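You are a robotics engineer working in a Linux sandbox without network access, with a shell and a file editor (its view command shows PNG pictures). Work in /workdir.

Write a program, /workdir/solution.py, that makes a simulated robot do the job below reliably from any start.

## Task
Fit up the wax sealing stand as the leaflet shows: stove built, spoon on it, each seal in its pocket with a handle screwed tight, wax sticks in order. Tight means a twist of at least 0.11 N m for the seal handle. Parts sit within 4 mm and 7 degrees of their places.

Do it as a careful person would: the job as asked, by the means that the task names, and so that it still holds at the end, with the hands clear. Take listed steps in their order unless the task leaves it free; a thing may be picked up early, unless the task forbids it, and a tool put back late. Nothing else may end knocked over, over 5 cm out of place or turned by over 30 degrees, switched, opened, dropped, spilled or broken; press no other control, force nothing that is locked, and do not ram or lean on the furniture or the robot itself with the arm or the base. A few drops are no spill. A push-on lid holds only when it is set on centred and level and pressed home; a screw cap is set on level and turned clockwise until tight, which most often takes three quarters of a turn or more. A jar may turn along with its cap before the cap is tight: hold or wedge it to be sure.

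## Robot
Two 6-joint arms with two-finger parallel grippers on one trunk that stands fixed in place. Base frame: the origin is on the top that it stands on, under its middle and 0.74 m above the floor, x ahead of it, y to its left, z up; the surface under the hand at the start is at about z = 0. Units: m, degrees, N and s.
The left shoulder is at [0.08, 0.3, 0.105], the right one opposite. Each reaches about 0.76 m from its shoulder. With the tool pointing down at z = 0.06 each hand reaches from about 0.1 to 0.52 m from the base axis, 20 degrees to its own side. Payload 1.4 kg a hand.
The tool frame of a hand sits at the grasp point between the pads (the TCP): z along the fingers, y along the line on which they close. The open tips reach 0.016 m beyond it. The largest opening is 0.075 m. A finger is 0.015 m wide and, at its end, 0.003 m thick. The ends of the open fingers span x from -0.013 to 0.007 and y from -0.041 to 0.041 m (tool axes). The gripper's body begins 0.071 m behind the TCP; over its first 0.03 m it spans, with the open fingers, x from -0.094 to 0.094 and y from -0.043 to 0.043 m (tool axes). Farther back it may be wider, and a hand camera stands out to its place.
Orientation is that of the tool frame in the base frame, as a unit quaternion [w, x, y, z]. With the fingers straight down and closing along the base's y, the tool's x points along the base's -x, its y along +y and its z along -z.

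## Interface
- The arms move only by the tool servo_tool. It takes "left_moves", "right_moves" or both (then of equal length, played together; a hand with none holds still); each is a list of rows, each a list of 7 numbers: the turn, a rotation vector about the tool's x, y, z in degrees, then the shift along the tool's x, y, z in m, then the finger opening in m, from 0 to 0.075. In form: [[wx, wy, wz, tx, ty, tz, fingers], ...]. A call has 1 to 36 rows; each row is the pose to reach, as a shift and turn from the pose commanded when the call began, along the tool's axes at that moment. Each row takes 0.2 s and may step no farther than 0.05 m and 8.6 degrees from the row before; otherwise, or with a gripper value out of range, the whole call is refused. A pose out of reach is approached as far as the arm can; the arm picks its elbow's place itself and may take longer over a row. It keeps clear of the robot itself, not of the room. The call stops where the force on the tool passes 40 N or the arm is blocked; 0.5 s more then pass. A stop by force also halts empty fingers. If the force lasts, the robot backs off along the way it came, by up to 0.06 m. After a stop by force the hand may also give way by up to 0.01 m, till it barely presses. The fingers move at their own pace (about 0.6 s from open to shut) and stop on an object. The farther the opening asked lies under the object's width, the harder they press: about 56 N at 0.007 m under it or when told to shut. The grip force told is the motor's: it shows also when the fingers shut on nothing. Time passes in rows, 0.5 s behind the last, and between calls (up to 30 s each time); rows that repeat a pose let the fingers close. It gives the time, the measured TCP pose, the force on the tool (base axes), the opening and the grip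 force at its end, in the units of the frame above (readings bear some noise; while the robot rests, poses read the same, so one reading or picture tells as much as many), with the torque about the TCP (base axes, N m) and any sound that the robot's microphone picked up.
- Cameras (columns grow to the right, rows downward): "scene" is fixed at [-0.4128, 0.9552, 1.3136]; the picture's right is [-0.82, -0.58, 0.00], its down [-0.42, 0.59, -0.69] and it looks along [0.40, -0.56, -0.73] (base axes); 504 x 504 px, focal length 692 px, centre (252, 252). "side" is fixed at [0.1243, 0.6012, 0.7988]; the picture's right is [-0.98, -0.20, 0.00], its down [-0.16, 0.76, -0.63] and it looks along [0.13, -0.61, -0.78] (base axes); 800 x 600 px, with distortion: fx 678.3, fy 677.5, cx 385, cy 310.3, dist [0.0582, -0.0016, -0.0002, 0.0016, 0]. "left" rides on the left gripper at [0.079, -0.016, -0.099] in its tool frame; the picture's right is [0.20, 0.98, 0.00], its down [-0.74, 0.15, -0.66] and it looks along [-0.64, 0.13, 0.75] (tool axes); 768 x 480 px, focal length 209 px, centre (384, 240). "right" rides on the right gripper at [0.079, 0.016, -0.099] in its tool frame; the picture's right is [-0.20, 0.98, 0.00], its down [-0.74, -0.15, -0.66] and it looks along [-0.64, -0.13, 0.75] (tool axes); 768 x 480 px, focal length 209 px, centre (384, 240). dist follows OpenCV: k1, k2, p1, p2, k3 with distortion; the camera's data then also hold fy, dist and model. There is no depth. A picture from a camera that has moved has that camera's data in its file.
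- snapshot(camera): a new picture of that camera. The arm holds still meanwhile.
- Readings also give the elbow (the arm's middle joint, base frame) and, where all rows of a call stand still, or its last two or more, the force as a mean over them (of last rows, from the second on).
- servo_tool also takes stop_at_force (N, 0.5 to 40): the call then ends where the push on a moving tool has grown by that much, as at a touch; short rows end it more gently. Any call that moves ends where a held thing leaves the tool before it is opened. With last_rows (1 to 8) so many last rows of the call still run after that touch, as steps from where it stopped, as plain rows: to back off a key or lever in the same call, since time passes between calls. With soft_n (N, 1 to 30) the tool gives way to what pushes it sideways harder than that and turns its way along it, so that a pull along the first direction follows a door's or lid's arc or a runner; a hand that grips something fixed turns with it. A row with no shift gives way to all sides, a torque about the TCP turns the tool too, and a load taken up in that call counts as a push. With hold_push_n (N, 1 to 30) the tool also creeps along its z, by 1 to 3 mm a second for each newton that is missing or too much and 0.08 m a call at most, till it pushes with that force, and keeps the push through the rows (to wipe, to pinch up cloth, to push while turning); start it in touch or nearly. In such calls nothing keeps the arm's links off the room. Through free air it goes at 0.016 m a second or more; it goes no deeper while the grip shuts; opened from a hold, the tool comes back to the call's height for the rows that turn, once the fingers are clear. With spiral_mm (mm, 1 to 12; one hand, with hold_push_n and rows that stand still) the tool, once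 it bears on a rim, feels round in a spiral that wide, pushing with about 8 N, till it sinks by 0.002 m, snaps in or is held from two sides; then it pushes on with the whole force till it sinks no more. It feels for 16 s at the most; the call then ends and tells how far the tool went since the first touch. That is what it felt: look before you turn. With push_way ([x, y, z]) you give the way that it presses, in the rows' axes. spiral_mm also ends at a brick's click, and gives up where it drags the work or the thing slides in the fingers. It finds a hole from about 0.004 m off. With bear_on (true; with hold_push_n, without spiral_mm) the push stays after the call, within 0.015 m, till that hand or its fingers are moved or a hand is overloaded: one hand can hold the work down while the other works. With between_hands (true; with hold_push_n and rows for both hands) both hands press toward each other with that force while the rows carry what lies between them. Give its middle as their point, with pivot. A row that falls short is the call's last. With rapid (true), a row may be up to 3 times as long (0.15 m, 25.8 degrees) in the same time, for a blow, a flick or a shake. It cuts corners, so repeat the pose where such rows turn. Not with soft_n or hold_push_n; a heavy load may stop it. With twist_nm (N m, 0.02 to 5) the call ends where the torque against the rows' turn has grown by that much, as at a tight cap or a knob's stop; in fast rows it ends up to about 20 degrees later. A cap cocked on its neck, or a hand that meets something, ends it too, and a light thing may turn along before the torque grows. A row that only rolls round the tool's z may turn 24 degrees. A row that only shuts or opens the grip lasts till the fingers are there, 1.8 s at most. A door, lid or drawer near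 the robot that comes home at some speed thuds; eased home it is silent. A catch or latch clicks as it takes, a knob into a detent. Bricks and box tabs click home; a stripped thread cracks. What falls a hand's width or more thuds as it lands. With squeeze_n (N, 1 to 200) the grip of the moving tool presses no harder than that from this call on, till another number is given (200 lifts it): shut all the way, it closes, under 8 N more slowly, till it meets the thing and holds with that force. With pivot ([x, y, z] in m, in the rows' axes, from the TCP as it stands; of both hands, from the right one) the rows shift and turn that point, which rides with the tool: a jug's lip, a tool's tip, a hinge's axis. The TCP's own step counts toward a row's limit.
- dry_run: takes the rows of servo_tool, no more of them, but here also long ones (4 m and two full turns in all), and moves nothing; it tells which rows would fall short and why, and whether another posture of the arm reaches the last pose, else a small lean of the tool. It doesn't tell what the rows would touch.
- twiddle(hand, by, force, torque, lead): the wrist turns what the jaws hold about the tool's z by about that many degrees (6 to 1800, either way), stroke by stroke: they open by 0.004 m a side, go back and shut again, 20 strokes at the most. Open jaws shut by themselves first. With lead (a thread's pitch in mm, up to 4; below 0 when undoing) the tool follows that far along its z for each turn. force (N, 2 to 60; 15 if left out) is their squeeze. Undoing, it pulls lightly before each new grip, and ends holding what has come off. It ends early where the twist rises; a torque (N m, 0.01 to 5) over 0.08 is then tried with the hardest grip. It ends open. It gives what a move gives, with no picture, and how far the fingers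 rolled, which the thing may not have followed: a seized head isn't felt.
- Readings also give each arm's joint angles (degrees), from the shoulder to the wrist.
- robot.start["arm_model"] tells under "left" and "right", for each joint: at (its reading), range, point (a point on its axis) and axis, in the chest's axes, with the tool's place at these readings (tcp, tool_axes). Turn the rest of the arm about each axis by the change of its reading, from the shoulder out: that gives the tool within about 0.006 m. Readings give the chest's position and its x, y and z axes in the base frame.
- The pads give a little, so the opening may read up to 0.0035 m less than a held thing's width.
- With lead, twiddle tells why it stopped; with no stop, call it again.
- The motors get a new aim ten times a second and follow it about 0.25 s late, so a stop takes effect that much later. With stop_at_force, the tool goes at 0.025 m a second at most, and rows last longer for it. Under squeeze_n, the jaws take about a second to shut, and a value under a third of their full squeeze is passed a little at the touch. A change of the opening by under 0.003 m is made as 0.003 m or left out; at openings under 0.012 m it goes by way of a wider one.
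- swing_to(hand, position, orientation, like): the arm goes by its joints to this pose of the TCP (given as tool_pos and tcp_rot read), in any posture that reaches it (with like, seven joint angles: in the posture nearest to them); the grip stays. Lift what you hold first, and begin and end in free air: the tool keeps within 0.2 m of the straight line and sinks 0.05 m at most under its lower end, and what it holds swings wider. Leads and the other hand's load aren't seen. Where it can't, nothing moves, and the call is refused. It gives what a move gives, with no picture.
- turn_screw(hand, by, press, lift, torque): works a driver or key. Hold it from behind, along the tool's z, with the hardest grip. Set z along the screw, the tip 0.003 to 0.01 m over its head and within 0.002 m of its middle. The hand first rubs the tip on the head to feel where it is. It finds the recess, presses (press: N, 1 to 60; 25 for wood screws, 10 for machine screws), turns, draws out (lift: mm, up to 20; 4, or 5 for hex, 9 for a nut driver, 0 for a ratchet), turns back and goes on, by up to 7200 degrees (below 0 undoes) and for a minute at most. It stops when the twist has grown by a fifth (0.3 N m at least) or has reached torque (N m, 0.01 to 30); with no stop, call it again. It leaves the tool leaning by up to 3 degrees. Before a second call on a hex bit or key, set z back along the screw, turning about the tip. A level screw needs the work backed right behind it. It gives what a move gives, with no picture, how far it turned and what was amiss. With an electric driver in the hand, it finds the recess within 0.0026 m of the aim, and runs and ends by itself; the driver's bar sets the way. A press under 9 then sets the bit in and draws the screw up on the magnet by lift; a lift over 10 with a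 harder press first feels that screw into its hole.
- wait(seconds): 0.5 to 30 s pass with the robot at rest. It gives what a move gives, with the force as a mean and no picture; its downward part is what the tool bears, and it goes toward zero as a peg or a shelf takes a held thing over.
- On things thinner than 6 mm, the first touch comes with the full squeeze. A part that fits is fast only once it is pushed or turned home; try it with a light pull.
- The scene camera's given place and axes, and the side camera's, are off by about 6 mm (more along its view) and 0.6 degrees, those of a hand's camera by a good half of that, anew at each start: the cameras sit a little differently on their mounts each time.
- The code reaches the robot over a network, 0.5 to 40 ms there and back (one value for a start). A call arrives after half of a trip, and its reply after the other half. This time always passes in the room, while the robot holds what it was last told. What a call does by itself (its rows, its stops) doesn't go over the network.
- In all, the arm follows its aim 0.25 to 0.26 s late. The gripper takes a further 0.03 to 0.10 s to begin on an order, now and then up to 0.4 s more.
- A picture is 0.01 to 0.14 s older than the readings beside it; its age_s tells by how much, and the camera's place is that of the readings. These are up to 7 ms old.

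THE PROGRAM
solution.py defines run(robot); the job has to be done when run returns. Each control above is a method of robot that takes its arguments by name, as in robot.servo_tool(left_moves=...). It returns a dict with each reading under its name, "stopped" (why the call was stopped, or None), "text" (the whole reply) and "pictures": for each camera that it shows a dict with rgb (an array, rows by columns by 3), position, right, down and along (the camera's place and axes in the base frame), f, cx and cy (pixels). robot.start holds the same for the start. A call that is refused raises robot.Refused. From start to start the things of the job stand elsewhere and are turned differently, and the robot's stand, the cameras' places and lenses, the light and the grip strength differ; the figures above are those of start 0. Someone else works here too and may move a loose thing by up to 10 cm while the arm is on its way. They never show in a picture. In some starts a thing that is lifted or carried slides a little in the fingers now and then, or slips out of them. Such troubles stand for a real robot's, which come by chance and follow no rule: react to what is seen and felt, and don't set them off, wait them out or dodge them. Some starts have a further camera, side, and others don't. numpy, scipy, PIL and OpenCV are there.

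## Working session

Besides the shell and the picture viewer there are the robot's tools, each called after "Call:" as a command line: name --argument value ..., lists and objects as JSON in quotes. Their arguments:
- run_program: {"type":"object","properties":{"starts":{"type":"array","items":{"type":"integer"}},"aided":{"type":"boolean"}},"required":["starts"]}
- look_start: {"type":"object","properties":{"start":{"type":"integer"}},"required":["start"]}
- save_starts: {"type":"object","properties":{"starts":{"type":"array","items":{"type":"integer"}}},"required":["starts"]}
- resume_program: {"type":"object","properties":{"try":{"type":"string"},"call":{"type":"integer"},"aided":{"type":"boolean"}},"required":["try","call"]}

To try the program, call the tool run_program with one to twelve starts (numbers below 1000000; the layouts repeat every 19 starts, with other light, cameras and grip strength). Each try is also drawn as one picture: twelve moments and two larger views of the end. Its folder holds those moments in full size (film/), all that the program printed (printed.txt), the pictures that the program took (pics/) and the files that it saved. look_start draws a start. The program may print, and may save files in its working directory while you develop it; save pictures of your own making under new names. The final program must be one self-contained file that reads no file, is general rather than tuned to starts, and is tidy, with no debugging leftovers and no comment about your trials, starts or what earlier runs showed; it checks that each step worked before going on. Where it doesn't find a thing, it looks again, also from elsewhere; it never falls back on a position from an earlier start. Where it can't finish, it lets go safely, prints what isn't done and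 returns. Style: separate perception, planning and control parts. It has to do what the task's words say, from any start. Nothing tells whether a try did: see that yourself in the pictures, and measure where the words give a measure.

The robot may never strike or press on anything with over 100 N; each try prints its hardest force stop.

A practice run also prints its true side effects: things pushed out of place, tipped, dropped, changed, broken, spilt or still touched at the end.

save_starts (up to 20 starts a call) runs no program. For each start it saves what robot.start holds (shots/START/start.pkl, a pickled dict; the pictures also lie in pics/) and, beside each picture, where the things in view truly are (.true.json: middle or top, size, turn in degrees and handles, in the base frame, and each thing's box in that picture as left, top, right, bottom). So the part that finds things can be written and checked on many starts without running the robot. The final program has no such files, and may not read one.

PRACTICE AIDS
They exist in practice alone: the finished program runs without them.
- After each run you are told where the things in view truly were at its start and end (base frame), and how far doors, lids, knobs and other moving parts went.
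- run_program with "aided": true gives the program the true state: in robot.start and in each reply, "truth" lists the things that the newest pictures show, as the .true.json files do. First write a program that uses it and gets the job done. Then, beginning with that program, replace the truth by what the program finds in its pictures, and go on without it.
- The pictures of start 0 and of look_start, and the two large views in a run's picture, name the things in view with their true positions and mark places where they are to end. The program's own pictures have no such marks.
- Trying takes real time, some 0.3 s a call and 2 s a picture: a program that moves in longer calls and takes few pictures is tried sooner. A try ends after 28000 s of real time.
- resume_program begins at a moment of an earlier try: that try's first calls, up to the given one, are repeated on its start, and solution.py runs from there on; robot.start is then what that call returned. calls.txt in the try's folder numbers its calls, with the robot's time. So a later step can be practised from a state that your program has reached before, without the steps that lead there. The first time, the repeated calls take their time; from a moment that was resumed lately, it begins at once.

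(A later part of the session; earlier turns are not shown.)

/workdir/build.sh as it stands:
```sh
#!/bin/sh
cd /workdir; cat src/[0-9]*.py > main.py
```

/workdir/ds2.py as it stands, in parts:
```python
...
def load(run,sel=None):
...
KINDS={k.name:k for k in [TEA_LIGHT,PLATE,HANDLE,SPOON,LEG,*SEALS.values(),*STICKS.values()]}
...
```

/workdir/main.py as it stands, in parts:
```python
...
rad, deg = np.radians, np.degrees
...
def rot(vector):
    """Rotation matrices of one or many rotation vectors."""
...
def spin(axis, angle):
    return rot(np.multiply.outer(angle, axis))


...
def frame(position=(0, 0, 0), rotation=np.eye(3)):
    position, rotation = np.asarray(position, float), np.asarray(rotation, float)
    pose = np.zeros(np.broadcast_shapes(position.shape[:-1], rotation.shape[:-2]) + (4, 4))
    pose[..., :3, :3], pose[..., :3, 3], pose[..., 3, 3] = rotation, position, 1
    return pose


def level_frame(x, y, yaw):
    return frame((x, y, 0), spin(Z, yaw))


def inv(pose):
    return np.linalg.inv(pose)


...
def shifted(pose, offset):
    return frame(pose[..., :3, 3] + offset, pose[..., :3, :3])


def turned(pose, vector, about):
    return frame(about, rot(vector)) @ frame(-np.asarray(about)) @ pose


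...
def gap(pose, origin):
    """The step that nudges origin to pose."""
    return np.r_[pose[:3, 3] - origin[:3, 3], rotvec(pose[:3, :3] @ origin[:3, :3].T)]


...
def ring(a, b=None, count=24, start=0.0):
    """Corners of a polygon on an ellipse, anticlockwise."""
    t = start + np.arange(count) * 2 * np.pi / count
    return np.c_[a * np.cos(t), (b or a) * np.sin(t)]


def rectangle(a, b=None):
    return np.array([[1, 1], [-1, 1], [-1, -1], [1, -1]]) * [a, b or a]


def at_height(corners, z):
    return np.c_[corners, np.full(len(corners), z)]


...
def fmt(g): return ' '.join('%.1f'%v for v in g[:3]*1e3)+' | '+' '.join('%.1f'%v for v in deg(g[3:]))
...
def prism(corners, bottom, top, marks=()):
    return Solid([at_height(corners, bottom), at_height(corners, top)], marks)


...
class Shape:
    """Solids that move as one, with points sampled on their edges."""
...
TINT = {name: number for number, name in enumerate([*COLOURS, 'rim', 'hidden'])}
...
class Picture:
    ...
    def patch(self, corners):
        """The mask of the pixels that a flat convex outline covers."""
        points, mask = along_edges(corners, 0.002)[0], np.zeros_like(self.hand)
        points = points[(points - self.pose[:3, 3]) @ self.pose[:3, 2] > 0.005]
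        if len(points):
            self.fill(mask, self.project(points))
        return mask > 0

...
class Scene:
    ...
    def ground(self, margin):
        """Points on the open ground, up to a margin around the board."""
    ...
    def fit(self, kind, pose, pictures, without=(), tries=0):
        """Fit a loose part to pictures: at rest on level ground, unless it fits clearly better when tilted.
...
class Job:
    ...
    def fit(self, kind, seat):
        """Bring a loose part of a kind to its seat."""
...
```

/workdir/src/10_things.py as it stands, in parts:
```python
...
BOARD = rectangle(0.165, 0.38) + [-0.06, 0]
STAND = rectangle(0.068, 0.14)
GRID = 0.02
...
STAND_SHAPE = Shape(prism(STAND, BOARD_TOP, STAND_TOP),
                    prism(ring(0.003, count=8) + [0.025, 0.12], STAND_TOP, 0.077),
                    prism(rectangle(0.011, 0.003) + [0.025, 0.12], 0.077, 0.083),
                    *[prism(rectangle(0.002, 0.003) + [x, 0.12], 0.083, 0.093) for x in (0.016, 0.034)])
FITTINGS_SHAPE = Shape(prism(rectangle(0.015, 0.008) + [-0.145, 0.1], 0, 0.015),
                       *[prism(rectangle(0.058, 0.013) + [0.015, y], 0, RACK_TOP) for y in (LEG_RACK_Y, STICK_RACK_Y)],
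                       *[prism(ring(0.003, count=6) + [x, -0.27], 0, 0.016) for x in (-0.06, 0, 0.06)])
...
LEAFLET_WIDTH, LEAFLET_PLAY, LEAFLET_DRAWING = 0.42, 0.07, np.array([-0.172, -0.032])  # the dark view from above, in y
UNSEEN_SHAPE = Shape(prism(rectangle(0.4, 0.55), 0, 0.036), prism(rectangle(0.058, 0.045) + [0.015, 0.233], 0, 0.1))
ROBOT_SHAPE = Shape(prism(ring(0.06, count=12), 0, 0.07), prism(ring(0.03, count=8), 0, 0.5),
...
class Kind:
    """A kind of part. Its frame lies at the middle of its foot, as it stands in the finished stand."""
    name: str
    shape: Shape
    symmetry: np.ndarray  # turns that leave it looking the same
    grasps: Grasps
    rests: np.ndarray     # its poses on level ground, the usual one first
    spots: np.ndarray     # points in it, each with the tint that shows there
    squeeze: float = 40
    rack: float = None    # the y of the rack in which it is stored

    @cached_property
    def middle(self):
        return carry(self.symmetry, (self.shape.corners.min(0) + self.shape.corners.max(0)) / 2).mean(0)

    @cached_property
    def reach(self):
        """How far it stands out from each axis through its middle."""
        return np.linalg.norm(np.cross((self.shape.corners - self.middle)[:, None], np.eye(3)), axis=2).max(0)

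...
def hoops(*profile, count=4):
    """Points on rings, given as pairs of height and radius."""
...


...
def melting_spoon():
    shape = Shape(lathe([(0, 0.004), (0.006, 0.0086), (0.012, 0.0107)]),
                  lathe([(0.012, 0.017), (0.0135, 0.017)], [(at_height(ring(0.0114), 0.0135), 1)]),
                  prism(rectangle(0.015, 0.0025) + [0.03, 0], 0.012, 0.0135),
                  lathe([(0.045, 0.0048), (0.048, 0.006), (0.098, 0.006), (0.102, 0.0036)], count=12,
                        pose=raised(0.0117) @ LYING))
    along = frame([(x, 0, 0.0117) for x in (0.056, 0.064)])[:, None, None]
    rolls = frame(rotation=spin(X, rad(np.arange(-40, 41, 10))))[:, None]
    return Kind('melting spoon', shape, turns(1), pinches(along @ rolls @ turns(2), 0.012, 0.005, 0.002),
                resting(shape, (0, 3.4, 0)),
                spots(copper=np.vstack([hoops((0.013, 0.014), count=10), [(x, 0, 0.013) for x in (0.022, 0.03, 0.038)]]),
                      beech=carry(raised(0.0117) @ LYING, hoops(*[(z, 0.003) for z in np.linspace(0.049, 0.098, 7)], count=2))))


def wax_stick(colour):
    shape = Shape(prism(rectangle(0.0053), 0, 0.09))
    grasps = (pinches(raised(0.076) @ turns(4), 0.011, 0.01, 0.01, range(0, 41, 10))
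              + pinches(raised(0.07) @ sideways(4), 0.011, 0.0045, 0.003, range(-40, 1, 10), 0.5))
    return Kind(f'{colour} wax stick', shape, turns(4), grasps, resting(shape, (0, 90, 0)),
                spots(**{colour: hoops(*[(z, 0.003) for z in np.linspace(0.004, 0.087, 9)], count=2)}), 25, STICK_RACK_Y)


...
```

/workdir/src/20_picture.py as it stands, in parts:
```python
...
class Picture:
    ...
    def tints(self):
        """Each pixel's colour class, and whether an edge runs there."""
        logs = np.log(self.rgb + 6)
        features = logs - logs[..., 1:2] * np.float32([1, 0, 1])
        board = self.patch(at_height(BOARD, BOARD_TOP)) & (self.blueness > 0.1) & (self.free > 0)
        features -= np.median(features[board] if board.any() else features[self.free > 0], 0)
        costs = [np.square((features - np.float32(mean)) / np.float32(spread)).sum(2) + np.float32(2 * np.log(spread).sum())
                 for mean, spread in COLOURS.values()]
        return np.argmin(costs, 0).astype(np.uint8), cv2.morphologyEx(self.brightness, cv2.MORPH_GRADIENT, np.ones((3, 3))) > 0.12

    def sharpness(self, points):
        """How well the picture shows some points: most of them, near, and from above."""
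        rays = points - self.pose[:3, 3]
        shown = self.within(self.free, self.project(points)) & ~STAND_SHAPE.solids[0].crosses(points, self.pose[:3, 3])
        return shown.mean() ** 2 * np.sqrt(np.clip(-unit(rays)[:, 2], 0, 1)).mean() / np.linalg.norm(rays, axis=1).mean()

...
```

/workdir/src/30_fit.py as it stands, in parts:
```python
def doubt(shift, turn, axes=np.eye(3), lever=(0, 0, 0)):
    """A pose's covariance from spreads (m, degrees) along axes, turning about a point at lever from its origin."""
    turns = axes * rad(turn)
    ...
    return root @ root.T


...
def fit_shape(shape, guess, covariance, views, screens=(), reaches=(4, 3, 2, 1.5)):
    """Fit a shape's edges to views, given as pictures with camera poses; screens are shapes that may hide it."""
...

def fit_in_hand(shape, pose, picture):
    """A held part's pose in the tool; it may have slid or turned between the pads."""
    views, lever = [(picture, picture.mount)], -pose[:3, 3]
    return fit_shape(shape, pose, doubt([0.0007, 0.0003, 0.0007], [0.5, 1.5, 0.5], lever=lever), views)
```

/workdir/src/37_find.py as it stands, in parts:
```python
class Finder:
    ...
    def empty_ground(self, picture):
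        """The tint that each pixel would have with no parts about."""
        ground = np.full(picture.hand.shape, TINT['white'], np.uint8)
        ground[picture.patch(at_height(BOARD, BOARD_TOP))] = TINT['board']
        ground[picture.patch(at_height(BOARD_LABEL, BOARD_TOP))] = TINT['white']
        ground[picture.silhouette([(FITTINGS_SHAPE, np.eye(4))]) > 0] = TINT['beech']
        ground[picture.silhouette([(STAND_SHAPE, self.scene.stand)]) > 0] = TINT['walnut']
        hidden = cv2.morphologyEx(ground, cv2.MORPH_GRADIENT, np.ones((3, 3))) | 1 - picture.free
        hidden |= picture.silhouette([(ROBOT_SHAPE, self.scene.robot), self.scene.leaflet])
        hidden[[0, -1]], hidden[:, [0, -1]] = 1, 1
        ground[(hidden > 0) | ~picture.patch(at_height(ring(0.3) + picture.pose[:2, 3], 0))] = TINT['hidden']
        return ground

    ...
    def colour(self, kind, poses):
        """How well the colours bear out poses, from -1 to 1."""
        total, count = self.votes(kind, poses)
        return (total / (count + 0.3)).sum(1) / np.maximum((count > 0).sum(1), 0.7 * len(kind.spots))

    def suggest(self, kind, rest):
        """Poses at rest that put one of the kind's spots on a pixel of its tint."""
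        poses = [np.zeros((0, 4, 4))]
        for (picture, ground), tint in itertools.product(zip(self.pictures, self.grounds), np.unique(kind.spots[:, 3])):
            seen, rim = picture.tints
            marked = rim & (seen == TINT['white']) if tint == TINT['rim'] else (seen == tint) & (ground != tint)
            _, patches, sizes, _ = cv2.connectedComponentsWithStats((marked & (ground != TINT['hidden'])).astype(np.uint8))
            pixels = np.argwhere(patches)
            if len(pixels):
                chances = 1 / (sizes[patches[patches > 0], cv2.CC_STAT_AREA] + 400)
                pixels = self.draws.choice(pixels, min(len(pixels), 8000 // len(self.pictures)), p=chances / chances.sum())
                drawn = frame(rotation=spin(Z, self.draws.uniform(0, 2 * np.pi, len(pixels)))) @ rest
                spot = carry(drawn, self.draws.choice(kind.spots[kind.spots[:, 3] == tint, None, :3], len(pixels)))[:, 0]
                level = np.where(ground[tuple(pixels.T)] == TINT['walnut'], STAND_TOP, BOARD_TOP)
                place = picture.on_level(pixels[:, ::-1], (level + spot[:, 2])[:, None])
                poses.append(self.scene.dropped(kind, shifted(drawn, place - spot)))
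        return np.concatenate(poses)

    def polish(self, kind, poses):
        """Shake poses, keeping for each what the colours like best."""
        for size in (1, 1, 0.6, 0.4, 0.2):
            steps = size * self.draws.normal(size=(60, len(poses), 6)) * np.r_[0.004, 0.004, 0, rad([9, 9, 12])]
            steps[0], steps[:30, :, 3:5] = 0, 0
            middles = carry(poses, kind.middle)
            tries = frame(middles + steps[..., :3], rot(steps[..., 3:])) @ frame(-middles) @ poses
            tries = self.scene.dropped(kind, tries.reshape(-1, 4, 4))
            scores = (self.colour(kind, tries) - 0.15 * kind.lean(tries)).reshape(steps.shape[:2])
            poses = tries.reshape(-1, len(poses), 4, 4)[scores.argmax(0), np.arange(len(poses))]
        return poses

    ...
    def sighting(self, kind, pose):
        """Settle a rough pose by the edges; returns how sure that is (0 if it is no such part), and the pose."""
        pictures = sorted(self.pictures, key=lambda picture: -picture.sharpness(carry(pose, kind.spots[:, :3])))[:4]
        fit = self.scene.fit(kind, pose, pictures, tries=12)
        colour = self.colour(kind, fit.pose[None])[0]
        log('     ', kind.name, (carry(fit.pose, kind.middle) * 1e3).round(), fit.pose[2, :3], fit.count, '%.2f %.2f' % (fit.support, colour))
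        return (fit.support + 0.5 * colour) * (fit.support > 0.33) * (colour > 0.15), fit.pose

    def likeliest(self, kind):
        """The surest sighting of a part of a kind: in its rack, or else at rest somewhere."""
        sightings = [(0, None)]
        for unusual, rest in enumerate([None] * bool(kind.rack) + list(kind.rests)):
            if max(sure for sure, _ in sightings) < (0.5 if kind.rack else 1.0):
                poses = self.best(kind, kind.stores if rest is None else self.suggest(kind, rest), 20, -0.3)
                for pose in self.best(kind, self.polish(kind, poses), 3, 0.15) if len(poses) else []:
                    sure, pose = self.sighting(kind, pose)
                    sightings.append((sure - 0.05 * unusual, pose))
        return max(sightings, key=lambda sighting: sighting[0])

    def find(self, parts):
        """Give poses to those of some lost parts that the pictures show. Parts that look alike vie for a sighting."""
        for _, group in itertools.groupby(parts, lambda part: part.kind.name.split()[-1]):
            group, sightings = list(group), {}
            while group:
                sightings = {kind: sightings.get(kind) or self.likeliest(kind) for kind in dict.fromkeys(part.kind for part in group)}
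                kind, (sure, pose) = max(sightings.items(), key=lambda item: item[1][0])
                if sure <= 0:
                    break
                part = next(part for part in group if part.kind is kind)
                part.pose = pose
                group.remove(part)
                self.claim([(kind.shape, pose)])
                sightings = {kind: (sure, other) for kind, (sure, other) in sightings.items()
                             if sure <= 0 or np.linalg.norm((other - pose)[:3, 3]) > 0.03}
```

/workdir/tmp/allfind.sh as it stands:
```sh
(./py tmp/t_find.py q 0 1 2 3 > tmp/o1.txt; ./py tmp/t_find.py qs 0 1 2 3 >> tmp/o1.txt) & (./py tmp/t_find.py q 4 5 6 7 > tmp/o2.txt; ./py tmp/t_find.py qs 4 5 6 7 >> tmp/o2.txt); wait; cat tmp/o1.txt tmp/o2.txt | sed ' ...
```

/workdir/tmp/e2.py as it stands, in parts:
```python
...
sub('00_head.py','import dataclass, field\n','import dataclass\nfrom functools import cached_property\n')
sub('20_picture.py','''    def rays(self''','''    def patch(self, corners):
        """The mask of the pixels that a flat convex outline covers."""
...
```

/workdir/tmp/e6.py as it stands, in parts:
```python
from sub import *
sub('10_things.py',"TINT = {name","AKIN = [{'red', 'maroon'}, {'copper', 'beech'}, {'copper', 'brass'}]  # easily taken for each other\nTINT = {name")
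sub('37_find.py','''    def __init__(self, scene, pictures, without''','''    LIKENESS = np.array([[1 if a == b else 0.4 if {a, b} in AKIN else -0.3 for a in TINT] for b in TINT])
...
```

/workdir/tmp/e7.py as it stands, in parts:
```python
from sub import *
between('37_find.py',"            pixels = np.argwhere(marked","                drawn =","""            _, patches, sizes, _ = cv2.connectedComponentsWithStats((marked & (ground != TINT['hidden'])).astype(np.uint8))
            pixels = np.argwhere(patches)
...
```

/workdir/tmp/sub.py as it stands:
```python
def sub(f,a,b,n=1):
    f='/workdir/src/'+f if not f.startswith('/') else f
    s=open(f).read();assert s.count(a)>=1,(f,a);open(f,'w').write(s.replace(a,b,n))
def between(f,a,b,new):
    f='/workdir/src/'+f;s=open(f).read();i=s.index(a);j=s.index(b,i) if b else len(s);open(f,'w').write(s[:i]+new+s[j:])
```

```bash
cd /workdir && cat > tmp/e8.py <<'E'
from sub import *
between('37_find.py',"        sightings = [(0, None)]","    def find(","""        best = (0, None)
        for handicap, pose in self.candidates(kind):
            sure, pose = self.sighting(kind, pose)
            best = max(best, (sure - handicap, pose), key=lambda sighting: sighting[0])
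            if best[0] > (0.8 if kind.rack else 0.95):
                break
        return best

""")
sub('37_find.py',"    def likeliest(self, kind):\n        \"\"\"The surest sighting of a part of a kind: in its rack, or else at rest somewhere.\"\"\"",'''    def candidates(self, kind):
        """Rough poses, each with a handicap for being unusual: in the kind's rack, then at rest anywhere."""
        stored = self.best(kind, kind.stores, 3, 0)
        yield from ((0, pose) for pose in [*stored, *self.polish(kind, stored)])
        for k, rest in enumerate(kind.rests):
            poses = self.suggest(kind, rest)
            for count in (40, 10):
                poses = self.polish(kind, self.best(kind, poses, count, -0.3))
            yield from ((0.05 * (k + bool(kind.rack)), pose) for pose in self.best(kind, poses, 4, 0.15))

    def likeliest(self, kind):
        """The surest sighting of a part of a kind."""''')
sub('37_find.py',"for size in (1, 1, 0.6, 0.4, 0.2):","for size in (1, 0.7, 0.35) if len(poses) else ():")
sub('37_find.py',"(count + 0.3)","(count + 0.6)")
sub('37_find.py',"""                drawn = frame(rotation=spin(Z, self.draws.uniform(0, 2 * np.pi, len(pixels)))) @ rest
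""","""                yaws, tilts = self.draws.uniform(0, 2 * np.pi, len(pixels)), self.draws.normal(size=(len(pixels), 3)) ** 3
                drawn = frame(rotation=rot(tilts.clip(-4, 4) * rad([6, 6, 0])) @ spin(Z, yaws)) @ rest
""")
sub('37_find.py',"""        ground[(hidden > 0) | ~picture.patch(at_height(ring(0.3) + picture.pose[:2, 3], 0))]""","""        near = picture.patch(at_height(ring(0.3) + picture.pose[:2, 3], 0)) & picture.patch(at_height(TABLE, 0))
        ground[(hidden > 0) | ~near]""")
sub('10_things.py',"STAND = rect","TABLE = rectangle(0.32, 0.53) + [-0.06, 0]  # as much of it as matters\nSTAND = rect")
sub('10_things.py',"hoops(*[(z, 0.003) for z in np.linspace(0.004, 0.087, 9)], count=2)","np.vstack([at_height(rectangle(0.004), z) for z in np.linspace(0.02, 0.087, 5)])")
sub('10_things.py',"Shape(prism(rectangle(0.4, 0.55), 0, 0.036)","Shape(prism(TABLE, 0, 0.036)")
E
./py tmp/e8.py; ./build.sh && sh tmp/allfind.sh 2>&1 | tail -40
```

```text
017_start22 22 12s
 seadle [0 0 0] t84/85 | seadle [1 0 0] t84/85 | seadle [0 1 1] t85/85 | meloon [1 0 -1] t3/4 | stoate [-6 -3 0] t0/0 | teaght [0 1 1] t0/0
017_start24 24 11s
 seadle [0 1 1] t84/84 | seadle [-1 0 1] t84/85 | seadle [0 -1 0] t94/94 | meloon [0 0 0] t3/4 | stoate [4 -6 0] t0/0 | teaght [0 0 2] t1/0
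017_start27 25 12s
 seadle [1 0 0] t85/85 | seadle [1 1 -1] t84/85 | seadle [1 0 0] t84/84 | meloon [0 0 -1] t8/10 | stoate [6 1 0] t0/0 | teaght [0 1 0] t0/0
017_start28 25 12s
 seadle [0 1 1] t84/84 | seadle [0 0 1] t84/84 | seadle [1 0 0] t84/84 | meloon [0 0 -1] t2/4 | stoate [4 6 1] t16/16 | teaght [0 0 1] t0/0
017_start22 14 10s
 seadle [0 0 -1] t85/85 | seadle [1 0 -1] t84/85 | seadle [0 -1 0] t84/85 | meloon [1 0 -1] t3/4 | stoate [-6 -3 0] t0/0 | teaght [0 1 1] t0/0
017_start24 14 11s
 seadle [0 1 1] t84/84 | seadle [0 -1 -1] t95/94 | seadle [-1 0 1] t84/85 | meloon [0 0 0] t3/4 | stoate [4 -6 0] t0/0 | teaght [0 1 1] t0/0
017_start27 14 8s
 seadle [0 0 0] t85/85 | seadle [0 1 0] t84/85 | seadle [1 0 0] t84/84 | meloon [0 0 -1] t8/10 | stoate [6 1 0] t0/0 | teaght [0 1 0] t0/0
017_start28 16 9s
 seadle [0 0 1] t84/84 | seadle [0 0 1] t84/84 | seadle [1 0 0] t84/84 | meloon [0 -1 -1] t3/4 | stoate [4 6 1] t16/16 | teaght [1 0 1] t3/0
017_start29 24 13s
 redick [1 0 0] t7/6 | seadle [0 0 1] t84/85 | seadle [0 1 0] t84/84 | seadle [1 0 -2] t102/101 | meloon [1 1 0] t36/39 | stoate [5 -4 1] t14/14 | teaght [0 0 1] t0/0
017_start31 23 9s
 seadle [-1 0 0] t95/95 | seadle [0 -1 0] t84/85 | seadle [0 0 0] t84/85 | meloon [0 0 -1] t3/4 | stoate [6 2 1] t15/15 | teaght [0 0 2] t2/0
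017_start33 23 11s
 stoleg [-1 0 1] t1/0 | seadle [0 0 1] t84/85 | seadle [1 -1 1] t84/84 | seadle [0 0 0] t84/85 | meloon [1 0 0] t20/20 | stoate [4 6 0] t0/0 | teaght [-1 0 1] t25/25
017_start37 24 10s
 seadle [0 0 0] t84/85 | seadle [0 0 0] t77/77 | seadle [0 0 0] t85/84 | meloon [0 -1 -1] t22/23 | stoate [-1 6 0] t0/0 | teaght [0 0 1] t0/0
017_start29 15 9s
 redick [0 0 0] t7/6 | seadle [0 1 1] t84/84 | seadle [1 0 1] t84/85 | seadle [0 0 -1] t102/101 | meloon [1 0 -1] t37/39 | stoate [5 -4 1] t14/14 | teaght [0 0 1] t0/0
017_start31 15 9s
 seadle [0 -1 -1] t84/85 | seadle [1 0 0] t84/85 | seadle [-1 0 0] t95/95 | meloon [0 0 -1] t3/4 | stoate [6 2 1] t15/15 | teaght [0 0 1] t0/0
017_start33 14 7s
 stoleg [-1 0 1] t1/0 | seadle [0 0 1] t84/85 | seadle [0 0 1] t84/85 | seadle [1 0 0] t84/84 | meloon [0 0 -1] t16/20 | stoate [4 6 0] t0/0 | teaght [340 -245 4] t36/25
017_start37 14 8s
 seadle [0 0 0] t84/85 | seadle [0 0 0] t77/77 | seadle [0 -1 0] t84/84 | meloon [0 -1 -1] t22/23 | stoate [-1 6 0] t0/0 | teaght [0 0 1] t0/0
```

```bash
cd /workdir && ./py tmp/t_find.py vs 6 | grep -E "tea"; for i in 0 1 2 3 4 5 7; do ./py tmp/t_find.py vs $i | grep -E "  tea l" ; done
```

```text
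      tea light [ 109. -129.   18.] [ 0.1 -0.6  0.8] 222 0.46 0.18
      tea light [ -79. -349.   18.] [-0.2 -0.8  0.6] 242 0.28 -0.20
      tea light [ 104. -114.   21.] [-0.2 -0.5  0.8] 219 0.70 0.12
      tea light [ 15. 194.  16.] [0. 0. 1.] 153 0.33 0.00
   redick [0 0 0] t0/0 | greick [0 0 0] t0/0 | bluick [0 0 0] t0/0 | stoleg [0 0 1] t0/0 | stoleg [0 0 1] t0/0 | stoleg [-1  0  1] t1/0 | seadle [0 0 1] t84/85 | seadle [0 0 1] t84/85 | seadle [1 0 0] t84/84 | meloon [ 0  0 -1] t16/20 | stoate [4 6 0] t0/0 | teaght [ 340 -245    4] t36/25 | squeal [0 0 0] t0/0 | hexeal [0 0 0] t0/0 | ovaeal [ 0  0 -1] t0/0
      tea light [-224.  185.   17.] [ 0. -0.  1.] 300 0.66 0.49
      tea light [ 111. -148.   18.] [0.1 0.6 0.8] 274 0.44 -0.09
      tea light [-195.  337.   19.] [-0.2 -0.2  1. ] 230 0.22 0.20
      tea light [-197.  308.   25.] [-0.6 -0.6  0.5] 204 0.21 0.29
      tea light [-197.  283.   17.] [-0. -0.  1.] 247 0.64 0.35
      tea light [ 130. -286.   16.] [-0.1  0.9  0.5] 283 0.29 0.00
      tea light [  90. -234.   16.] [-0.4 -0.3  0.9] 320 0.34 0.09
      tea light [ 152. -292.    7.] [-0.  0.  1.] 236 0.25 -0.06
      tea light [-190.  119.   16.] [-0.  0.  1.] 315 0.66 0.74
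      tea light [-209.  253.   17.] [ 0.  -0.1  1. ] 360 0.61 0.53
      tea light [-188.  308.   28.] [-0.8 -0.1  0.5] 154 0.37 0.32
      tea light [-203.  333.   18.] [-0.3  0.9  0.4] 181 0.20 0.00
      tea light [-209.  308.   19.] [ 0.  -0.4  0.9] 251 0.21 0.10
      tea light [-107.  320.   17.] [-0. -0.  1.] 370 0.63 0.79
      tea light [-127.  173.   17.] [-0. -0.  1.] 342 0.60 0.86
      tea light [-223.   37.   17.] [-0. -0.  1.] 366 0.63 0.61
      tea light [  4. 196.  16.] [-0.  -0.1  1. ] 170 0.27 -0.02
      tea light [  11. -373.   18.] [-0.4  0.2  0.9] 190 0.29 -0.19
      tea light [  -6. -372.   16.] [0. 0. 1.] 279 0.21 -0.20
```

```bash
cd /workdir && cat > tmp/e9.py <<'E'
from sub import *
between('20_picture.py',"        return np.argmin(costs, 0)","\n    def sharpness","""        tints, edges = np.argmin(costs, 0), cv2.morphologyEx(self.brightness, cv2.MORPH_GRADIENT, np.ones((3, 3))) > 0.12
        return np.where(edges & (tints == TINT['white']), TINT['rim'], tints).astype(np.uint8), edges
""")
between('37_find.py',"            seen, rim = picture.tints","            pixels = np.argwhere(patches)","""            marked = (picture.tints[0] == tint) & (ground != tint) & (ground != TINT['hidden'])
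            _, patches, sizes, _ = cv2.connectedComponentsWithStats(marked.astype(np.uint8))
""")
sub('37_find.py',"(fit.support + 0.5 * colour) * (fit.support > 0.33) * (colour > 0.15)","np.sqrt(fit.support ** 2 * colour) if fit.support > 0.33 and colour > 0.25 else 0")
sub('37_find.py',"np.sqrt(fit.support ** 2 * colour)","fit.support * np.sqrt(colour)")
sub('37_find.py',"(0.8 if kind.rack else 0.95)","(0.38 if kind.rack else 0.48)")
sub('37_find.py',"0.05 * (k +","0.04 * (k +")
E
./py tmp/e9.py; ./build.sh; ./py tmp/t_find.py vs 6 | grep -E "tea"; for i in 0 1 2 3 4 5 7; do ./py tmp/t_find.py vs $i | grep -E "  tea l" ; done
```

```text
      tea light [-232.  117.   14.] [-0.2  0.4  0.9] 221 0.69 0.37
      tea light [ 106. -124.   20.] [-0.5  0.1  0.8] 226 0.64 -0.11
      tea light [-32. 261.  18.] [ 0.1 -0.4  0.9] 258 0.29 -0.18
      tea light [ -5. 193.  16.] [-0.  0.  1.] 163 0.27 0.04
   redick [0 0 0] t0/0 | greick [0 0 0] t0/0 | bluick [0 0 0] t0/0 | stoleg [0 0 1] t0/0 | stoleg [0 0 1] t0/0 | stoleg [-1  0  1] t1/0 | seadle [0 0 1] t84/85 | seadle [0 0 0] t84/85 | seadle [1 0 0] t84/84 | meloon [1 0 0] t22/20 | stoate [4 6 0] t0/0 | teaght [-1  1  0] t25/25 | squeal [0 0 0] t0/0 | hexeal [0 0 0] t0/0 | ovaeal [ 0  0 -1] t0/0
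      tea light [-224.  185.   17.] [0. 0. 1.] 301 0.68 0.48
      tea light [-211.  254.   20.] [-0.   0.3  1. ] 208 0.18 -0.07
      tea light [-198.  337.   19.] [-0.3  0.1  1. ] 226 0.24 -0.05
      tea light [ 119. -169.   18.] [-0.6  0.2  0.8] 274 0.35 0.00
      tea light [-197.  283.   17.] [ 0. -0.  1.] 249 0.63 0.36
      tea light [ 141. -290.   14.] [-0.   0.5  0.8] 230 0.28 0.05
      tea light [ 138. -266.   15.] [-0.8  0.5  0.5] 218 0.42 -0.01
      tea light [  91. -224.   17.] [-0.1  0.1  1. ] 344 0.39 0.26
      tea light [-190.  119.   16.] [-0.  0.  1.] 317 0.70 0.70
      tea light [-209.  253.   17.] [-0.   0.1  1. ] 360 0.61 0.53
      tea light [-180.  317.   28.] [-0.5 -0.4  0.7] 154 0.23 0.25
      tea light [-194.  295.   26.] [-0.5 -0.7  0.4] 194 0.33 0.05
      tea light [-210.  318.   16.] [-0. -0.  1.] 234 0.19 0.13
      tea light [-107.  320.   17.] [ 0. -0.  1.] 362 0.63 0.78
      tea light [-127.  173.   17.] [ 0. -0.  1.] 340 0.59 0.84
      tea light [-223.   37.   17.] [-0. -0.  1.] 370 0.63 0.60
```

```bash
cd /workdir; sed -n 1,75p runs/015_start0/my.txt | cut -c1-150; grep -n "stroke" runs/015_start0/my.txt | head -13 | cut -c1-150
```

```text
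reyaw 0.6318948830207889 154
reyaw 0.7826190051705112 354
reyaw 0.5972418434089299 327
reyaw 0.6784555155544404 151
reyaw 0.7127181832327495 136
reyaw 0.7635732536818818 162
reyaw 0.6785633562957935 230
reyaw 0.7100271793696307 221
reyaw 0.7155832849416262 221
tea light left 0.77 [[-4.0, -19.0, 142.0, 46.0, 102.0, 41.0], [39.0, 26.0, 88.0, 48.0, 92.0, 8.0]]
  pick 0.03 1.0 -1.6 0.5 | -0.2 -0.2 0.3 fit 0.7 0.5 -0.0 | -0.0 0.1 0.1 90 0.49 [  0   0  27 104]
  pick 0.012 -0.1 0.3 0.9 | -0.0 0.0 0.1 fit -0.2 -0.3 -0.0 | 0.0 -0.1 -0.1 180 0.48 [ 0  0 16 97]
  pick 0 -1.2 0.3 -0.2 | 0.1 0.2 -0.1 fit 0.3 0.3 -0.0 | 0.0 -0.2 0.2 270 0.48 [ 0  0 22 92]
  gripped 0.0367 0.038
   in hand -0.6 0.0 -0.2 | -0.0 -0.7 -0.0 56 0.48
   in hand -0.2 0.0 -0.1 | -0.0 -0.4 0.0 56 0.48
   in hand 0.2 0.0 0.1 | -0.0 -0.2 -0.0 56 0.59
  hover 120.0 0.1 -0.0 -0.4 | -0.2 -0.1 -0.1 [96 35  3 45] [ 0.2  0.1 -0.4]
   in hand -0.2 0.0 -0.0 | 0.0 -0.4 -0.0 56 0.42
  felt 0.6 -0.5 -2.6 | -0.5 -0.3 -0.1 [-2.1  2.3  2. ] [ 0.2  0.1 -1.2]
  down 0.8 -0.6 -2.6 | -0.4 -0.2 -0.0 [-2.   1.5  1.5] [ 0.3  0.  -1.3]
  seated -0.7 -0.6 -0.3 | -0.6 -0.8 0.1 128 0.82 (25 39 40 y-155 t0)
stove leg left 0.78 [[23.0, -11.0, 130.0, 32.0, 93.0, 5.0], [36.0, 19.0, 96.0, 37.0, 92.0, 4.0]]
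  pick 0.03 -0.7 0.1 -0.5 | 0.1 0.1 0.1 fit 1.0 -0.1 0.0 | -0.1 0.0 0.0 62 0.59 [ 79  27  19 132]
  pick 0.012 -0.5 0.2 1.0 | -0.2 -0.4 0.1 fit 0.3 0.0 0.0 | 0.1 -0.0 0.0 124 0.61 [ 79  22  17 138]
  pick 0 0.2 0.1 0.6 | -0.1 -0.3 0.0 fit -0.0 0.0 0.0 | 0.0 -0.0 0.0 182 0.61 [ 72  15  15 136]
  gripped 0.0067 0.008
   in hand 0.1 0.1 -0.0 | -0.1 0.1 0.0 31 0.39
   in hand 0.2 0.0 -0.1 | -0.0 0.2 0.0 32 0.76
   in hand 0.0 -0.0 0.0 | 0.0 0.0 -0.0 32 0.82
  hover 120.0 0.9 -0.5 0.8 | -0.2 -0.3 0.0 [57 36  1 16] [ 0.2  0.1 -0.1]
   in hand 0.0 0.0 -0.0 | -0.0 0.0 0.0 32 0.52
  felt 0.5 -0.3 -11.7 | -0.1 0.3 -0.0 [0.9 0.  0.1] [-0.2  0.3  1.6]
  down 0.6 -0.4 -19.6 | -0.0 0.3 -0.0 [-0.1 -0.7  8. ] [-0.2  0.3  2. ]
  seated 0.1 -0.4 0.2 | -0.0 0.2 0.1 111 0.70 (47 53 54 y-105 t0)
stove leg left 0.86 [[19.0, -1.0, 122.0, 31.0, 91.0, 2.0], [41.0, 20.0, 94.0, 37.0, 87.0, -4.0]]
  pick 0.03 0.7 1.7 2.5 | -0.1 -0.3 0.1 fit 0.8 -0.1 0.0 | 0.0 0.0 0.1 62 0.65 [66 14  9 62]
  pick 0.012 0.4 -1.5 1.1 | -0.4 -0.2 -0.1 fit 0.1 0.0 -0.0 | 0.1 -0.0 0.2 124 0.63 [66 25 11 67]
  pick 0 -0.4 -1.7 -1.1 | -0.2 0.1 -0.2 fit 0.0 0.0 -0.0 | 0.0 -0.0 0.2 177 0.63 [55 13 12 70]
  pick 0 -1.5 -0.6 -2.4 | -0.1 0.3 -0.4 fit 0.1 -0.0 -0.0 | -0.0 -0.0 0.2 235 0.61 [54 12 10 70]
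  pick 0 -0.8 -0.4 -0.8 | 0.0 0.3 -0.5 fit 0.1 -0.0 -0.0 | -0.0 -0.0 0.1 294 0.62 [57 11  6 73]
  gripped 0.0067 0.008
   in hand 0.2 0.2 -0.1 | -0.1 0.1 0.0 30 0.35
   in hand -0.2 0.3 0.0 | -0.2 -0.2 0.1 30 0.75
   in hand -0.0 0.2 -0.0 | -0.1 -0.0 0.0 30 0.59
  hover 150.0 0.6 -0.2 1.2 | -0.0 -0.2 0.0 [67 33  1 55] [-0.1  0.2  1.9]
   in hand 0.0 0.0 -0.0 | -0.0 0.0 0.0 30 0.36
  felt 0.5 -0.1 -10.3 | -0.1 0.2 -0.0 [-0.3 -0.2  0.5] [-0.7  0.8  4. ]
  down 0.6 -0.2 -19.7 | -0.2 0.3 0.1 [0.  0.  5.3] [-0.6  0.8  4. ]
  seated 0.4 0.1 -0.1 | 0.5 0.0 0.1 110 0.57 (24 14 54 y-120 t0)
stove leg left 0.86 [[19.0, 9.0, 111.0, 33.0, 98.0, 15.0], [41.0, 11.0, 106.0, 35.0, 94.0, 8.0]]
  pick 0.03 0.7 1.4 1.5 | -0.4 -0.3 0.6 fit 0.4 -0.0 -0.0 | 0.1 -0.0 -0.1 62 0.70 [ 0 11 21 38]
  pick 0.012 -0.6 -1.0 0.1 | -0.1 -0.3 0.3 fit 0.1 0.1 -0.0 | 0.0 -0.0 -0.3 124 0.69 [ 0 15 17 46]
  pick 0 -0.2 -1.6 -0.2 | -0.2 -0.1 0.6 fit -0.0 0.1 -0.1 | 0.0 -0.0 -0.5 181 0.69 [ 0  3 16 44]
  pick 0 -0.5 -0.9 -0.4 | -0.2 0.1 0.7 fit 0.2 0.1 -0.1 | 0.1 -0.0 -0.7 238 0.72 [ 0  3 16 41]
  gripped 0.0067 0.008
   in hand 0.1 0.2 -0.1 | -0.1 0.1 0.0 30 0.26
   in hand -0.3 0.2 0.1 | -0.1 -0.3 0.1 30 0.79
   in hand -0.3 0.0 0.1 | -0.0 -0.3 0.0 30 0.75
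  hover 120.0 0.8 -1.1 -0.2 | -0.2 -0.3 -0.0 [77 51  8 46] [-0.6  0.7  3.7]
   in hand -0.0 -0.0 0.0 | 0.0 -0.0 -0.0 30 0.41
  felt 0.8 0.1 -8.7 | -0.2 0.2 0.2 [-0.3  0.2  1.2] [-0.7  0.8  3.5]
  down 0.9 -0.2 -19.8 | -0.1 0.3 0.1 [0.9 1.4 4.4] [-0.8  0.7  3.7]
  seated 0.3 -0.1 -0.3 | 0.0 0.4 -0.1 113 0.67 (1 54 54 y-118 t0)
stove plate left 0.98 [[72.0, -15.0, 142.0, 30.0, 107.0, 34.0], [44.0, 21.0, 87.0, 51.0, 109.0, 39.0]]
  pick 0.03 0.8 -1.2 1.1 | -0.5 0.0 0.2 fit 0.1 0.1 -0.1 | 0.1 0.1 -0.1 176 0.87 [  4   4  28 163]
  pick 0.012 0.6 -0.6 0.2 | -0.4 -0.2 0.2 fit 0.1 -0.0 -0.1 | 0.0 0.0 -0.1 352 0.86 [  0   0  25 116]
  pick 0 0.1 -0.2 1.0 | -0.1 -0.1 -0.0 fit 0.0 0.0 0.0 | 0.0 0.0 0.1 522 0.83 [ 0  0 21 88]
  gripped 0.0545 0.055
   in hand -0.1 0.1 -0.2 | -0.0 -0.0 0.0 151 0.78
   in hand 0.0 0.0 0.0 | 0.0 -0.0 -0.0 151 0.81
   in hand -0.0 0.1 0.0 | -0.0 0.1 -0.0 151 0.73
  hover 0.0 0.2 0.1 -0.1 | 0.0 0.2 0.1 [74 40  4 30] [-0.8  0.7  4.4]
   in hand -0.1 0.0 0.1 | -0.0 -0.3 -0.0 151 0.70
  felt -0.7 0.0 -7.3 | -0.0 -0.1 0.2 [1.2 0.2 2.3] [-0.9  0.9  3.8]
137:  strokes right 21 [[30.0, 30.0, 69.0, 77.0, 59.0, -82.0], [43.0, 30.0, 69.0, 77.0, 119.0, 78.0]]
138:   stroke 0 1.2 1.1 1.1 | -0.0 -0.2 0.2 0.0247 0.01 [-0.8  0.6  5.3] (34 -40 89 y34 t1)
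139:   stroke 1 0.7 1.3 -0.6 | -0.1 -0.2 0.3 0.0247 -0.03 [-0.8  0.6  4.9] (35 -40 89 y-115 t1)
140:   stroke 2 0.3 0.2 -1.1 | 0.0 -0.1 0.1 0.0247 0.04 [-0.8  0.7  4.5] (35 -39 88 y95 t1)
141:   stroke 3 -0.2 0.2 -0.2 | -0.0 -0.0 0.2 0.0247 0.01 [-0.8  0.7  3.6] (35 -39 88 y-54 t0)
142:   stroke 4 0.4 1.0 -0.2 | 0.0 -0.0 -0.0 0.0247 0.03 [-0.7  0.7  4. ] (35 -39 87 y157 t1)
143:   stroke 5 0.0 0.2 -0.1 | 0.0 -0.0 0.2 0.0247 0.00 [-0.7  0.8  4. ] (35 -39 87 y7 t0)
144:   stroke 6 0.8 0.0 0.5 | 0.1 -0.1 0.1 0.0247 0.01 [-0.8  0.8  3.6] (34 -40 86 y-142 t1)
145:   stroke 7 0.5 -0.6 0.1 | 0.0 -0.0 0.1 0.0247 0.01 [-0.7  0.9  3.8] (35 -39 86 y68 t0)
146:   stroke 8 -1.4 1.2 0.5 | -0.1 -0.1 0.0 0.0247 0.01 [-0.7  0.9  4.2] (35 -39 85 y-82 t0)
147:   stroke 9 -0.4 0.9 0.3 | -0.0 -0.1 0.0 0.0247 0.21 [-0.8  1.   3.8] (35 -39 85 y-179 t0)
163:  strokes right 21 [[26.0, 23.0, 78.0, 75.0, 69.0, -79.0], [31.0, 23.0, 78.0, 75.0, 109.0, 75.0]]
164:   stroke 0 0.9 -0.3 0.5 | -0.1 -0.3 -0.4 0.0247 -0.01 [-0.8  0.8  4.5] (35 -106 89 y19 t1)
```

```bash
cd /workdir && cat > tmp/e10.py <<'E'
from sub import *
between('30_fit.py','def fit_in_hand',None,'''def fit_in_hand(kind, pose, picture, screens):
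    """A held part's pose in the tool. It may have slid or turned between the pads, so other poses are tried as well."""
    def attempt(guess, reaches=(4, 3, 2, 1.5)):
        covariance = doubt([0.0007, 0.0003, 0.0007], [0.5, 1.5, 0.5], lever=-guess[:3, 3])
        if kind.roller is not None:
            covariance += doubt([0] * 3, [4, 0, 0], guess[:3, :3], guess[:3, :3] @ kind.roller)
        return fit_shape(kind.shape, guess, covariance, [(picture, picture.mount)], screens, reaches)

    tool = picture.pose @ inv(picture.mount)
    screens = [(shape, inv(tool) @ place) for shape, place in screens]
    kept = best = attempt(pose)
    draws = np.random.default_rng(0)
    for _ in range(40):
        if best.support > 0.7:
            break
        slide, turn, roll = draws.normal(size=3) * [0.003, 0, 0.003], draws.normal() * rad(8), draws.normal() * rad(12)
        guess = shifted(turned(best.pose, turn * Y, 0 * Z), slide)
        guess = guess if kind.roller is None else guess @ turned(np.eye(4), roll * X, kind.roller)
        fit = attempt(guess, (7, 4, 2, 1.5))
        best = fit if fit.support > best.support and fit.count > 0.7 * kept.count else best
    return best if best.support > kept.support + 0.1 else kept


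''')
sub('10_things.py','''    rack: float = None    # the y of the rack in which it is stored
''','''    rack: float = None    # the y of the rack in which it is stored
    roller: np.ndarray = None  # a point on the axis along its x about which it can roll between the pads
''')
sub('10_things.py',"count=2))))","count=2))),\n                roller=0.0117 * Z)")
E
./py tmp/e10.py; ./build.sh; cat > tmp/t_hand.py <<'E'
from ds2 import *
import time
M=pickle.load(open('runs/015_start0/pics.pkl','rb'));idx=[i for i,m in enumerate(M) if m['load']]
idx=[i for i in idx if i+1 in idx][int(sys.argv[1])::4]
P,T=load('015',idx);rng=np.random.default_rng(1)
for p in P:
    n,pose=M[p.n+1]['load'];k=KINDS[n];S=[(FITTINGS_SHAPE,np.eye(4)),(STAND_SHAPE,level_frame(*p.meta['stand']))]
    t0=time.time();f=fit_in_hand(k,pose,p,S);out='%3d %-14s %.2f/%d %s  '%(p.n,n,f.support,f.count,fmt(gap(f.pose,pose)))
    for sl,tu in [(.003,5),(.005,10),(.008,15)]:
        a=rng.uniform(0,6.3);g=shifted(turned(pose,rad(tu)*rng.choice([-1,1])*Y,0*Z),sl*np.array([np.cos(a),0,np.sin(a)]));f=fit_in_hand(k,g,p,S);e=gap(f.pose,pose)
        out+=' [%.1f %.1f %.2f]'%(np.linalg.norm(e[:3])*1e3,deg(np.linalg.norm(e[3:])),f.support)
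    print(out,'%.1fs'%(time.time()-t0),flush=True)
E
./py tmp/t_hand.py 0 > tmp/o1.txt & ./py tmp/t_hand.py 2 > tmp/o2.txt; wait; sort -n tmp/o1.txt tmp/o2.txt
```

```text
 42 tea light      0.55/56 -0.2 0.0 -0.1 | 0.0 -0.4 -0.0   [1.4 2.2 0.52] [4.0 1.8 0.44] [2.7 14.9 0.24] 0.9s
 44 tea light      0.60/56 -0.0 0.0 0.0 | -0.0 -0.2 0.0   [1.3 2.2 0.55] [2.3 1.2 0.60] [8.3 5.9 0.40] 0.9s
 46 tea light      0.63/31 -0.3 0.0 -0.0 | 0.0 -0.6 -0.0   [5.1 3.8 0.60] [0.1 0.4 0.58] [12.5 5.1 0.56] 0.9s
 54 stove leg      0.76/32 0.0 0.0 -0.0 | 0.0 0.0 -0.0   [2.3 9.5 0.67] [2.9 2.5 0.72] [4.8 0.5 0.69] 0.5s
 56 stove leg      0.64/32 -0.0 0.0 0.0 | 0.0 -0.0 -0.0   [6.7 5.7 0.71] [9.0 1.0 0.72] [28.7 22.7 0.24] 0.7s
 66 stove leg      0.71/14 0.1 0.2 -0.1 | -0.1 0.1 0.0   [0.9 1.6 0.72] [7.3 10.0 0.64] [10.1 4.7 0.71] 0.3s
 68 stove leg      0.62/30 0.0 0.1 -0.0 | -0.0 0.0 0.0   [4.5 4.4 0.59] [5.2 10.4 0.55] [25.9 11.3 0.39] 0.9s
 70 stove leg      0.64/30 -0.0 0.1 -0.0 | -0.0 -0.0 0.0   [5.2 0.4 0.62] [4.8 9.7 0.57] [33.1 26.6 0.45] 0.8s
 72 stove leg      0.53/18 0.0 0.0 -0.0 | -0.0 0.0 0.0   [5.1 5.0 0.53] [15.0 6.7 0.63] [12.7 10.7 0.56] 0.9s
 81 stove leg      0.82/30 -0.2 0.1 0.1 | -0.1 -0.1 0.0   [2.3 2.2 0.72] [7.1 5.4 0.72] [1.5 13.3 0.66] 0.3s
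 83 stove leg      0.79/30 0.2 -0.0 -0.0 | 0.0 0.1 -0.0   [2.1 4.8 0.76] [4.9 8.9 0.78] [5.2 9.7 0.71] 0.0s
 85 stove leg      0.79/30 0.2 0.0 -0.0 | -0.0 0.2 0.0   [2.0 4.7 0.74] [4.7 9.8 0.67] [4.9 11.1 0.72] 0.2s
 93 stove plate    0.78/151 0.0 0.0 -0.0 | 0.0 0.0 -0.0   [0.9 0.6 0.76] [0.1 0.4 0.78] [12.5 15.0 0.08] 0.6s
 95 stove plate    0.73/151 -0.0 0.0 0.1 | -0.0 -0.0 -0.0   [1.0 0.7 0.73] [0.7 0.8 0.72] [20.6 15.7 0.23] 0.8s
 97 stove plate    0.70/151 -0.0 0.0 0.0 | -0.0 -0.1 -0.0   [0.1 0.1 0.70] [6.3 2.6 0.47] [12.9 15.4 0.13] 0.9s
105 square seal    0.67/53 -0.0 -0.0 0.0 | 0.0 -0.0 0.0   [0.5 0.6 0.68] [1.4 1.6 0.64] [2.0 2.9 0.60] 0.9s
107 square seal    0.74/53 0.0 -0.0 -0.0 | 0.0 0.0 0.0   [1.5 2.3 0.64] [0.4 1.0 0.72] [1.1 0.3 0.70] 0.6s
109 square seal    0.65/35 0.0 -0.0 -0.0 | -0.0 0.0 0.0   [13.3 10.5 0.42] [7.2 14.2 0.46] [4.0 15.0 0.38] 0.9s
117 hexagon seal   0.65/61 0.0 -0.1 -0.0 | 0.0 -0.0 -0.0   [1.0 5.8 0.53] [0.4 0.2 0.67] [2.2 11.2 0.51] 0.9s
119 hexagon seal   0.65/61 -0.0 -0.0 -0.0 | -0.0 -0.1 -0.0   [1.3 0.5 0.59] [1.2 4.5 0.54] [2.7 9.1 0.49] 0.9s
121 hexagon seal   0.52/36 -0.0 -0.0 -0.0 | -0.0 -0.1 -0.0   [1.5 2.0 0.45] [4.2 21.5 0.38] [6.8 20.3 0.38] 0.9s
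129 oval seal      0.67/56 -0.0 -0.0 -0.0 | 0.0 -0.1 -0.0   [3.1 0.6 0.56] [3.3 0.8 0.59] [17.0 5.6 0.32] 0.9s
131 oval seal      0.61/56 -0.1 0.0 -0.0 | 0.0 -0.1 0.0   [0.6 3.0 0.52] [1.3 0.5 0.59] [0.5 0.0 0.59] 0.9s
141 seal handle    0.57/73 0.6 -0.8 2.4 | 0.4 -2.4 -0.2   [2.8 2.9 0.60] [11.9 9.9 0.56] [15.8 11.3 0.31] 1.1s
143 seal handle    0.61/66 1.1 -0.5 -1.8 | 0.3 -0.3 -0.2   [4.7 13.3 0.35] [2.1 1.5 0.60] [15.2 9.7 0.55] 1.1s
145 seal handle    0.66/68 1.5 -0.6 -2.4 | 0.3 -2.1 -0.2   [5.5 5.1 0.29] [3.6 1.7 0.60] [5.1 5.1 0.58] 1.1s
147 seal handle    0.70/68 1.2 -0.4 -2.4 | 0.2 -2.2 -0.1   [1.7 6.4 0.46] [1.0 2.5 0.48] [11.7 13.3 0.32] 1.1s
149 seal handle    0.62/74 -0.9 -0.4 -0.3 | 0.2 -7.2 -0.1   [1.7 3.1 0.67] [2.6 3.0 0.65] [3.9 18.8 0.47] 1.1s
170 seal handle    0.64/71 0.1 -0.1 -0.1 | 0.1 0.1 -0.1   [0.6 0.3 0.63] [2.5 4.4 0.72] [4.5 10.1 0.50] 1.1s
172 seal handle    0.68/71 -0.0 -0.1 0.1 | 0.1 -0.0 -0.0   [1.8 3.0 0.61] [0.4 0.2 0.67] [4.6 0.6 0.48] 1.1s
174 seal handle    0.65/71 0.0 -0.1 0.1 | 0.0 -0.0 -0.0   [0.7 1.5 0.64] [2.5 2.0 0.65] [34.5 26.6 0.26] 1.1s
193 seal handle    0.60/99 0.1 -0.1 -0.2 | 0.0 0.1 -0.1   [3.0 1.5 0.58] [2.4 1.3 0.56] [25.0 23.1 0.27] 1.2s
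201 seal handle    0.61/70 -0.1 -0.0 0.1 | 0.0 -0.2 -0.0   [7.1 5.4 0.61] [17.9 13.2 0.21] [1.4 9.0 0.65] 1.1s
203 seal handle    0.58/70 -0.1 0.0 -0.0 | -0.0 -0.0 0.0   [0.3 1.7 0.58] [4.1 8.8 0.47] [4.3 7.8 0.60] 1.1s
205 seal handle    0.62/70 -0.1 0.0 0.1 | -0.0 -0.2 0.0   [4.4 5.3 0.63] [1.1 8.2 0.62] [1.6 14.4 0.52] 1.1s
226 melting spoon  0.71/45 -0.0 0.1 0.0 | -0.2 0.0 0.1   [4.8 15.7 0.64] [6.0 29.1 0.66] [12.5 34.5 0.56] 0.9s
228 melting spoon  0.71/46 0.0 -0.1 -0.1 | 0.5 -0.0 -0.2   [8.4 4.9 0.57] [1.3 5.8 0.66] [38.7 24.1 0.52] 0.9s
236 red wax stick  0.40/46 -0.0 -0.1 0.0 | 0.0 -0.0 -0.0   [6.2 5.0 0.38] [12.9 9.4 0.43] [15.9 14.9 0.38] 0.9s
238 red wax stick  0.66/70 -0.2 0.1 0.1 | -0.0 -0.1 0.0   [2.1 0.3 0.71] [3.5 3.1 0.67] [9.4 6.4 0.59] 0.5s
240 red wax stick  0.60/53 0.1 0.0 -0.1 | -0.0 0.1 0.0   [4.8 4.8 0.58] [3.7 4.6 0.64] [1.6 3.2 0.49] 0.9s
248 green wax stick 0.74/72 -0.0 0.0 0.0 | -0.1 -0.0 -0.0   [2.0 0.4 0.71] [2.6 5.0 0.76] [17.4 4.6 0.70] 0.4s
250 green wax stick 0.67/72 -0.2 0.0 0.0 | -0.0 -0.1 0.0   [7.8 4.6 0.61] [1.7 0.5 0.66] [0.4 1.5 0.68] 0.9s
252 green wax stick 0.65/55 0.1 0.0 -0.1 | 0.0 0.1 0.0   [5.2 1.7 0.64] [2.9 0.5 0.65] [6.4 3.4 0.60] 0.9s
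260 blue wax stick 0.79/73 -0.3 0.1 0.1 | -0.1 -0.2 -0.0   [6.1 7.9 0.71] [3.5 2.7 0.77] [10.8 8.4 0.71] 0.4s
262 blue wax stick 0.65/73 -0.0 0.1 -0.0 | -0.0 -0.0 0.0   [8.3 4.7 0.59] [9.1 4.0 0.68] [9.0 1.4 0.73] 0.8s
```

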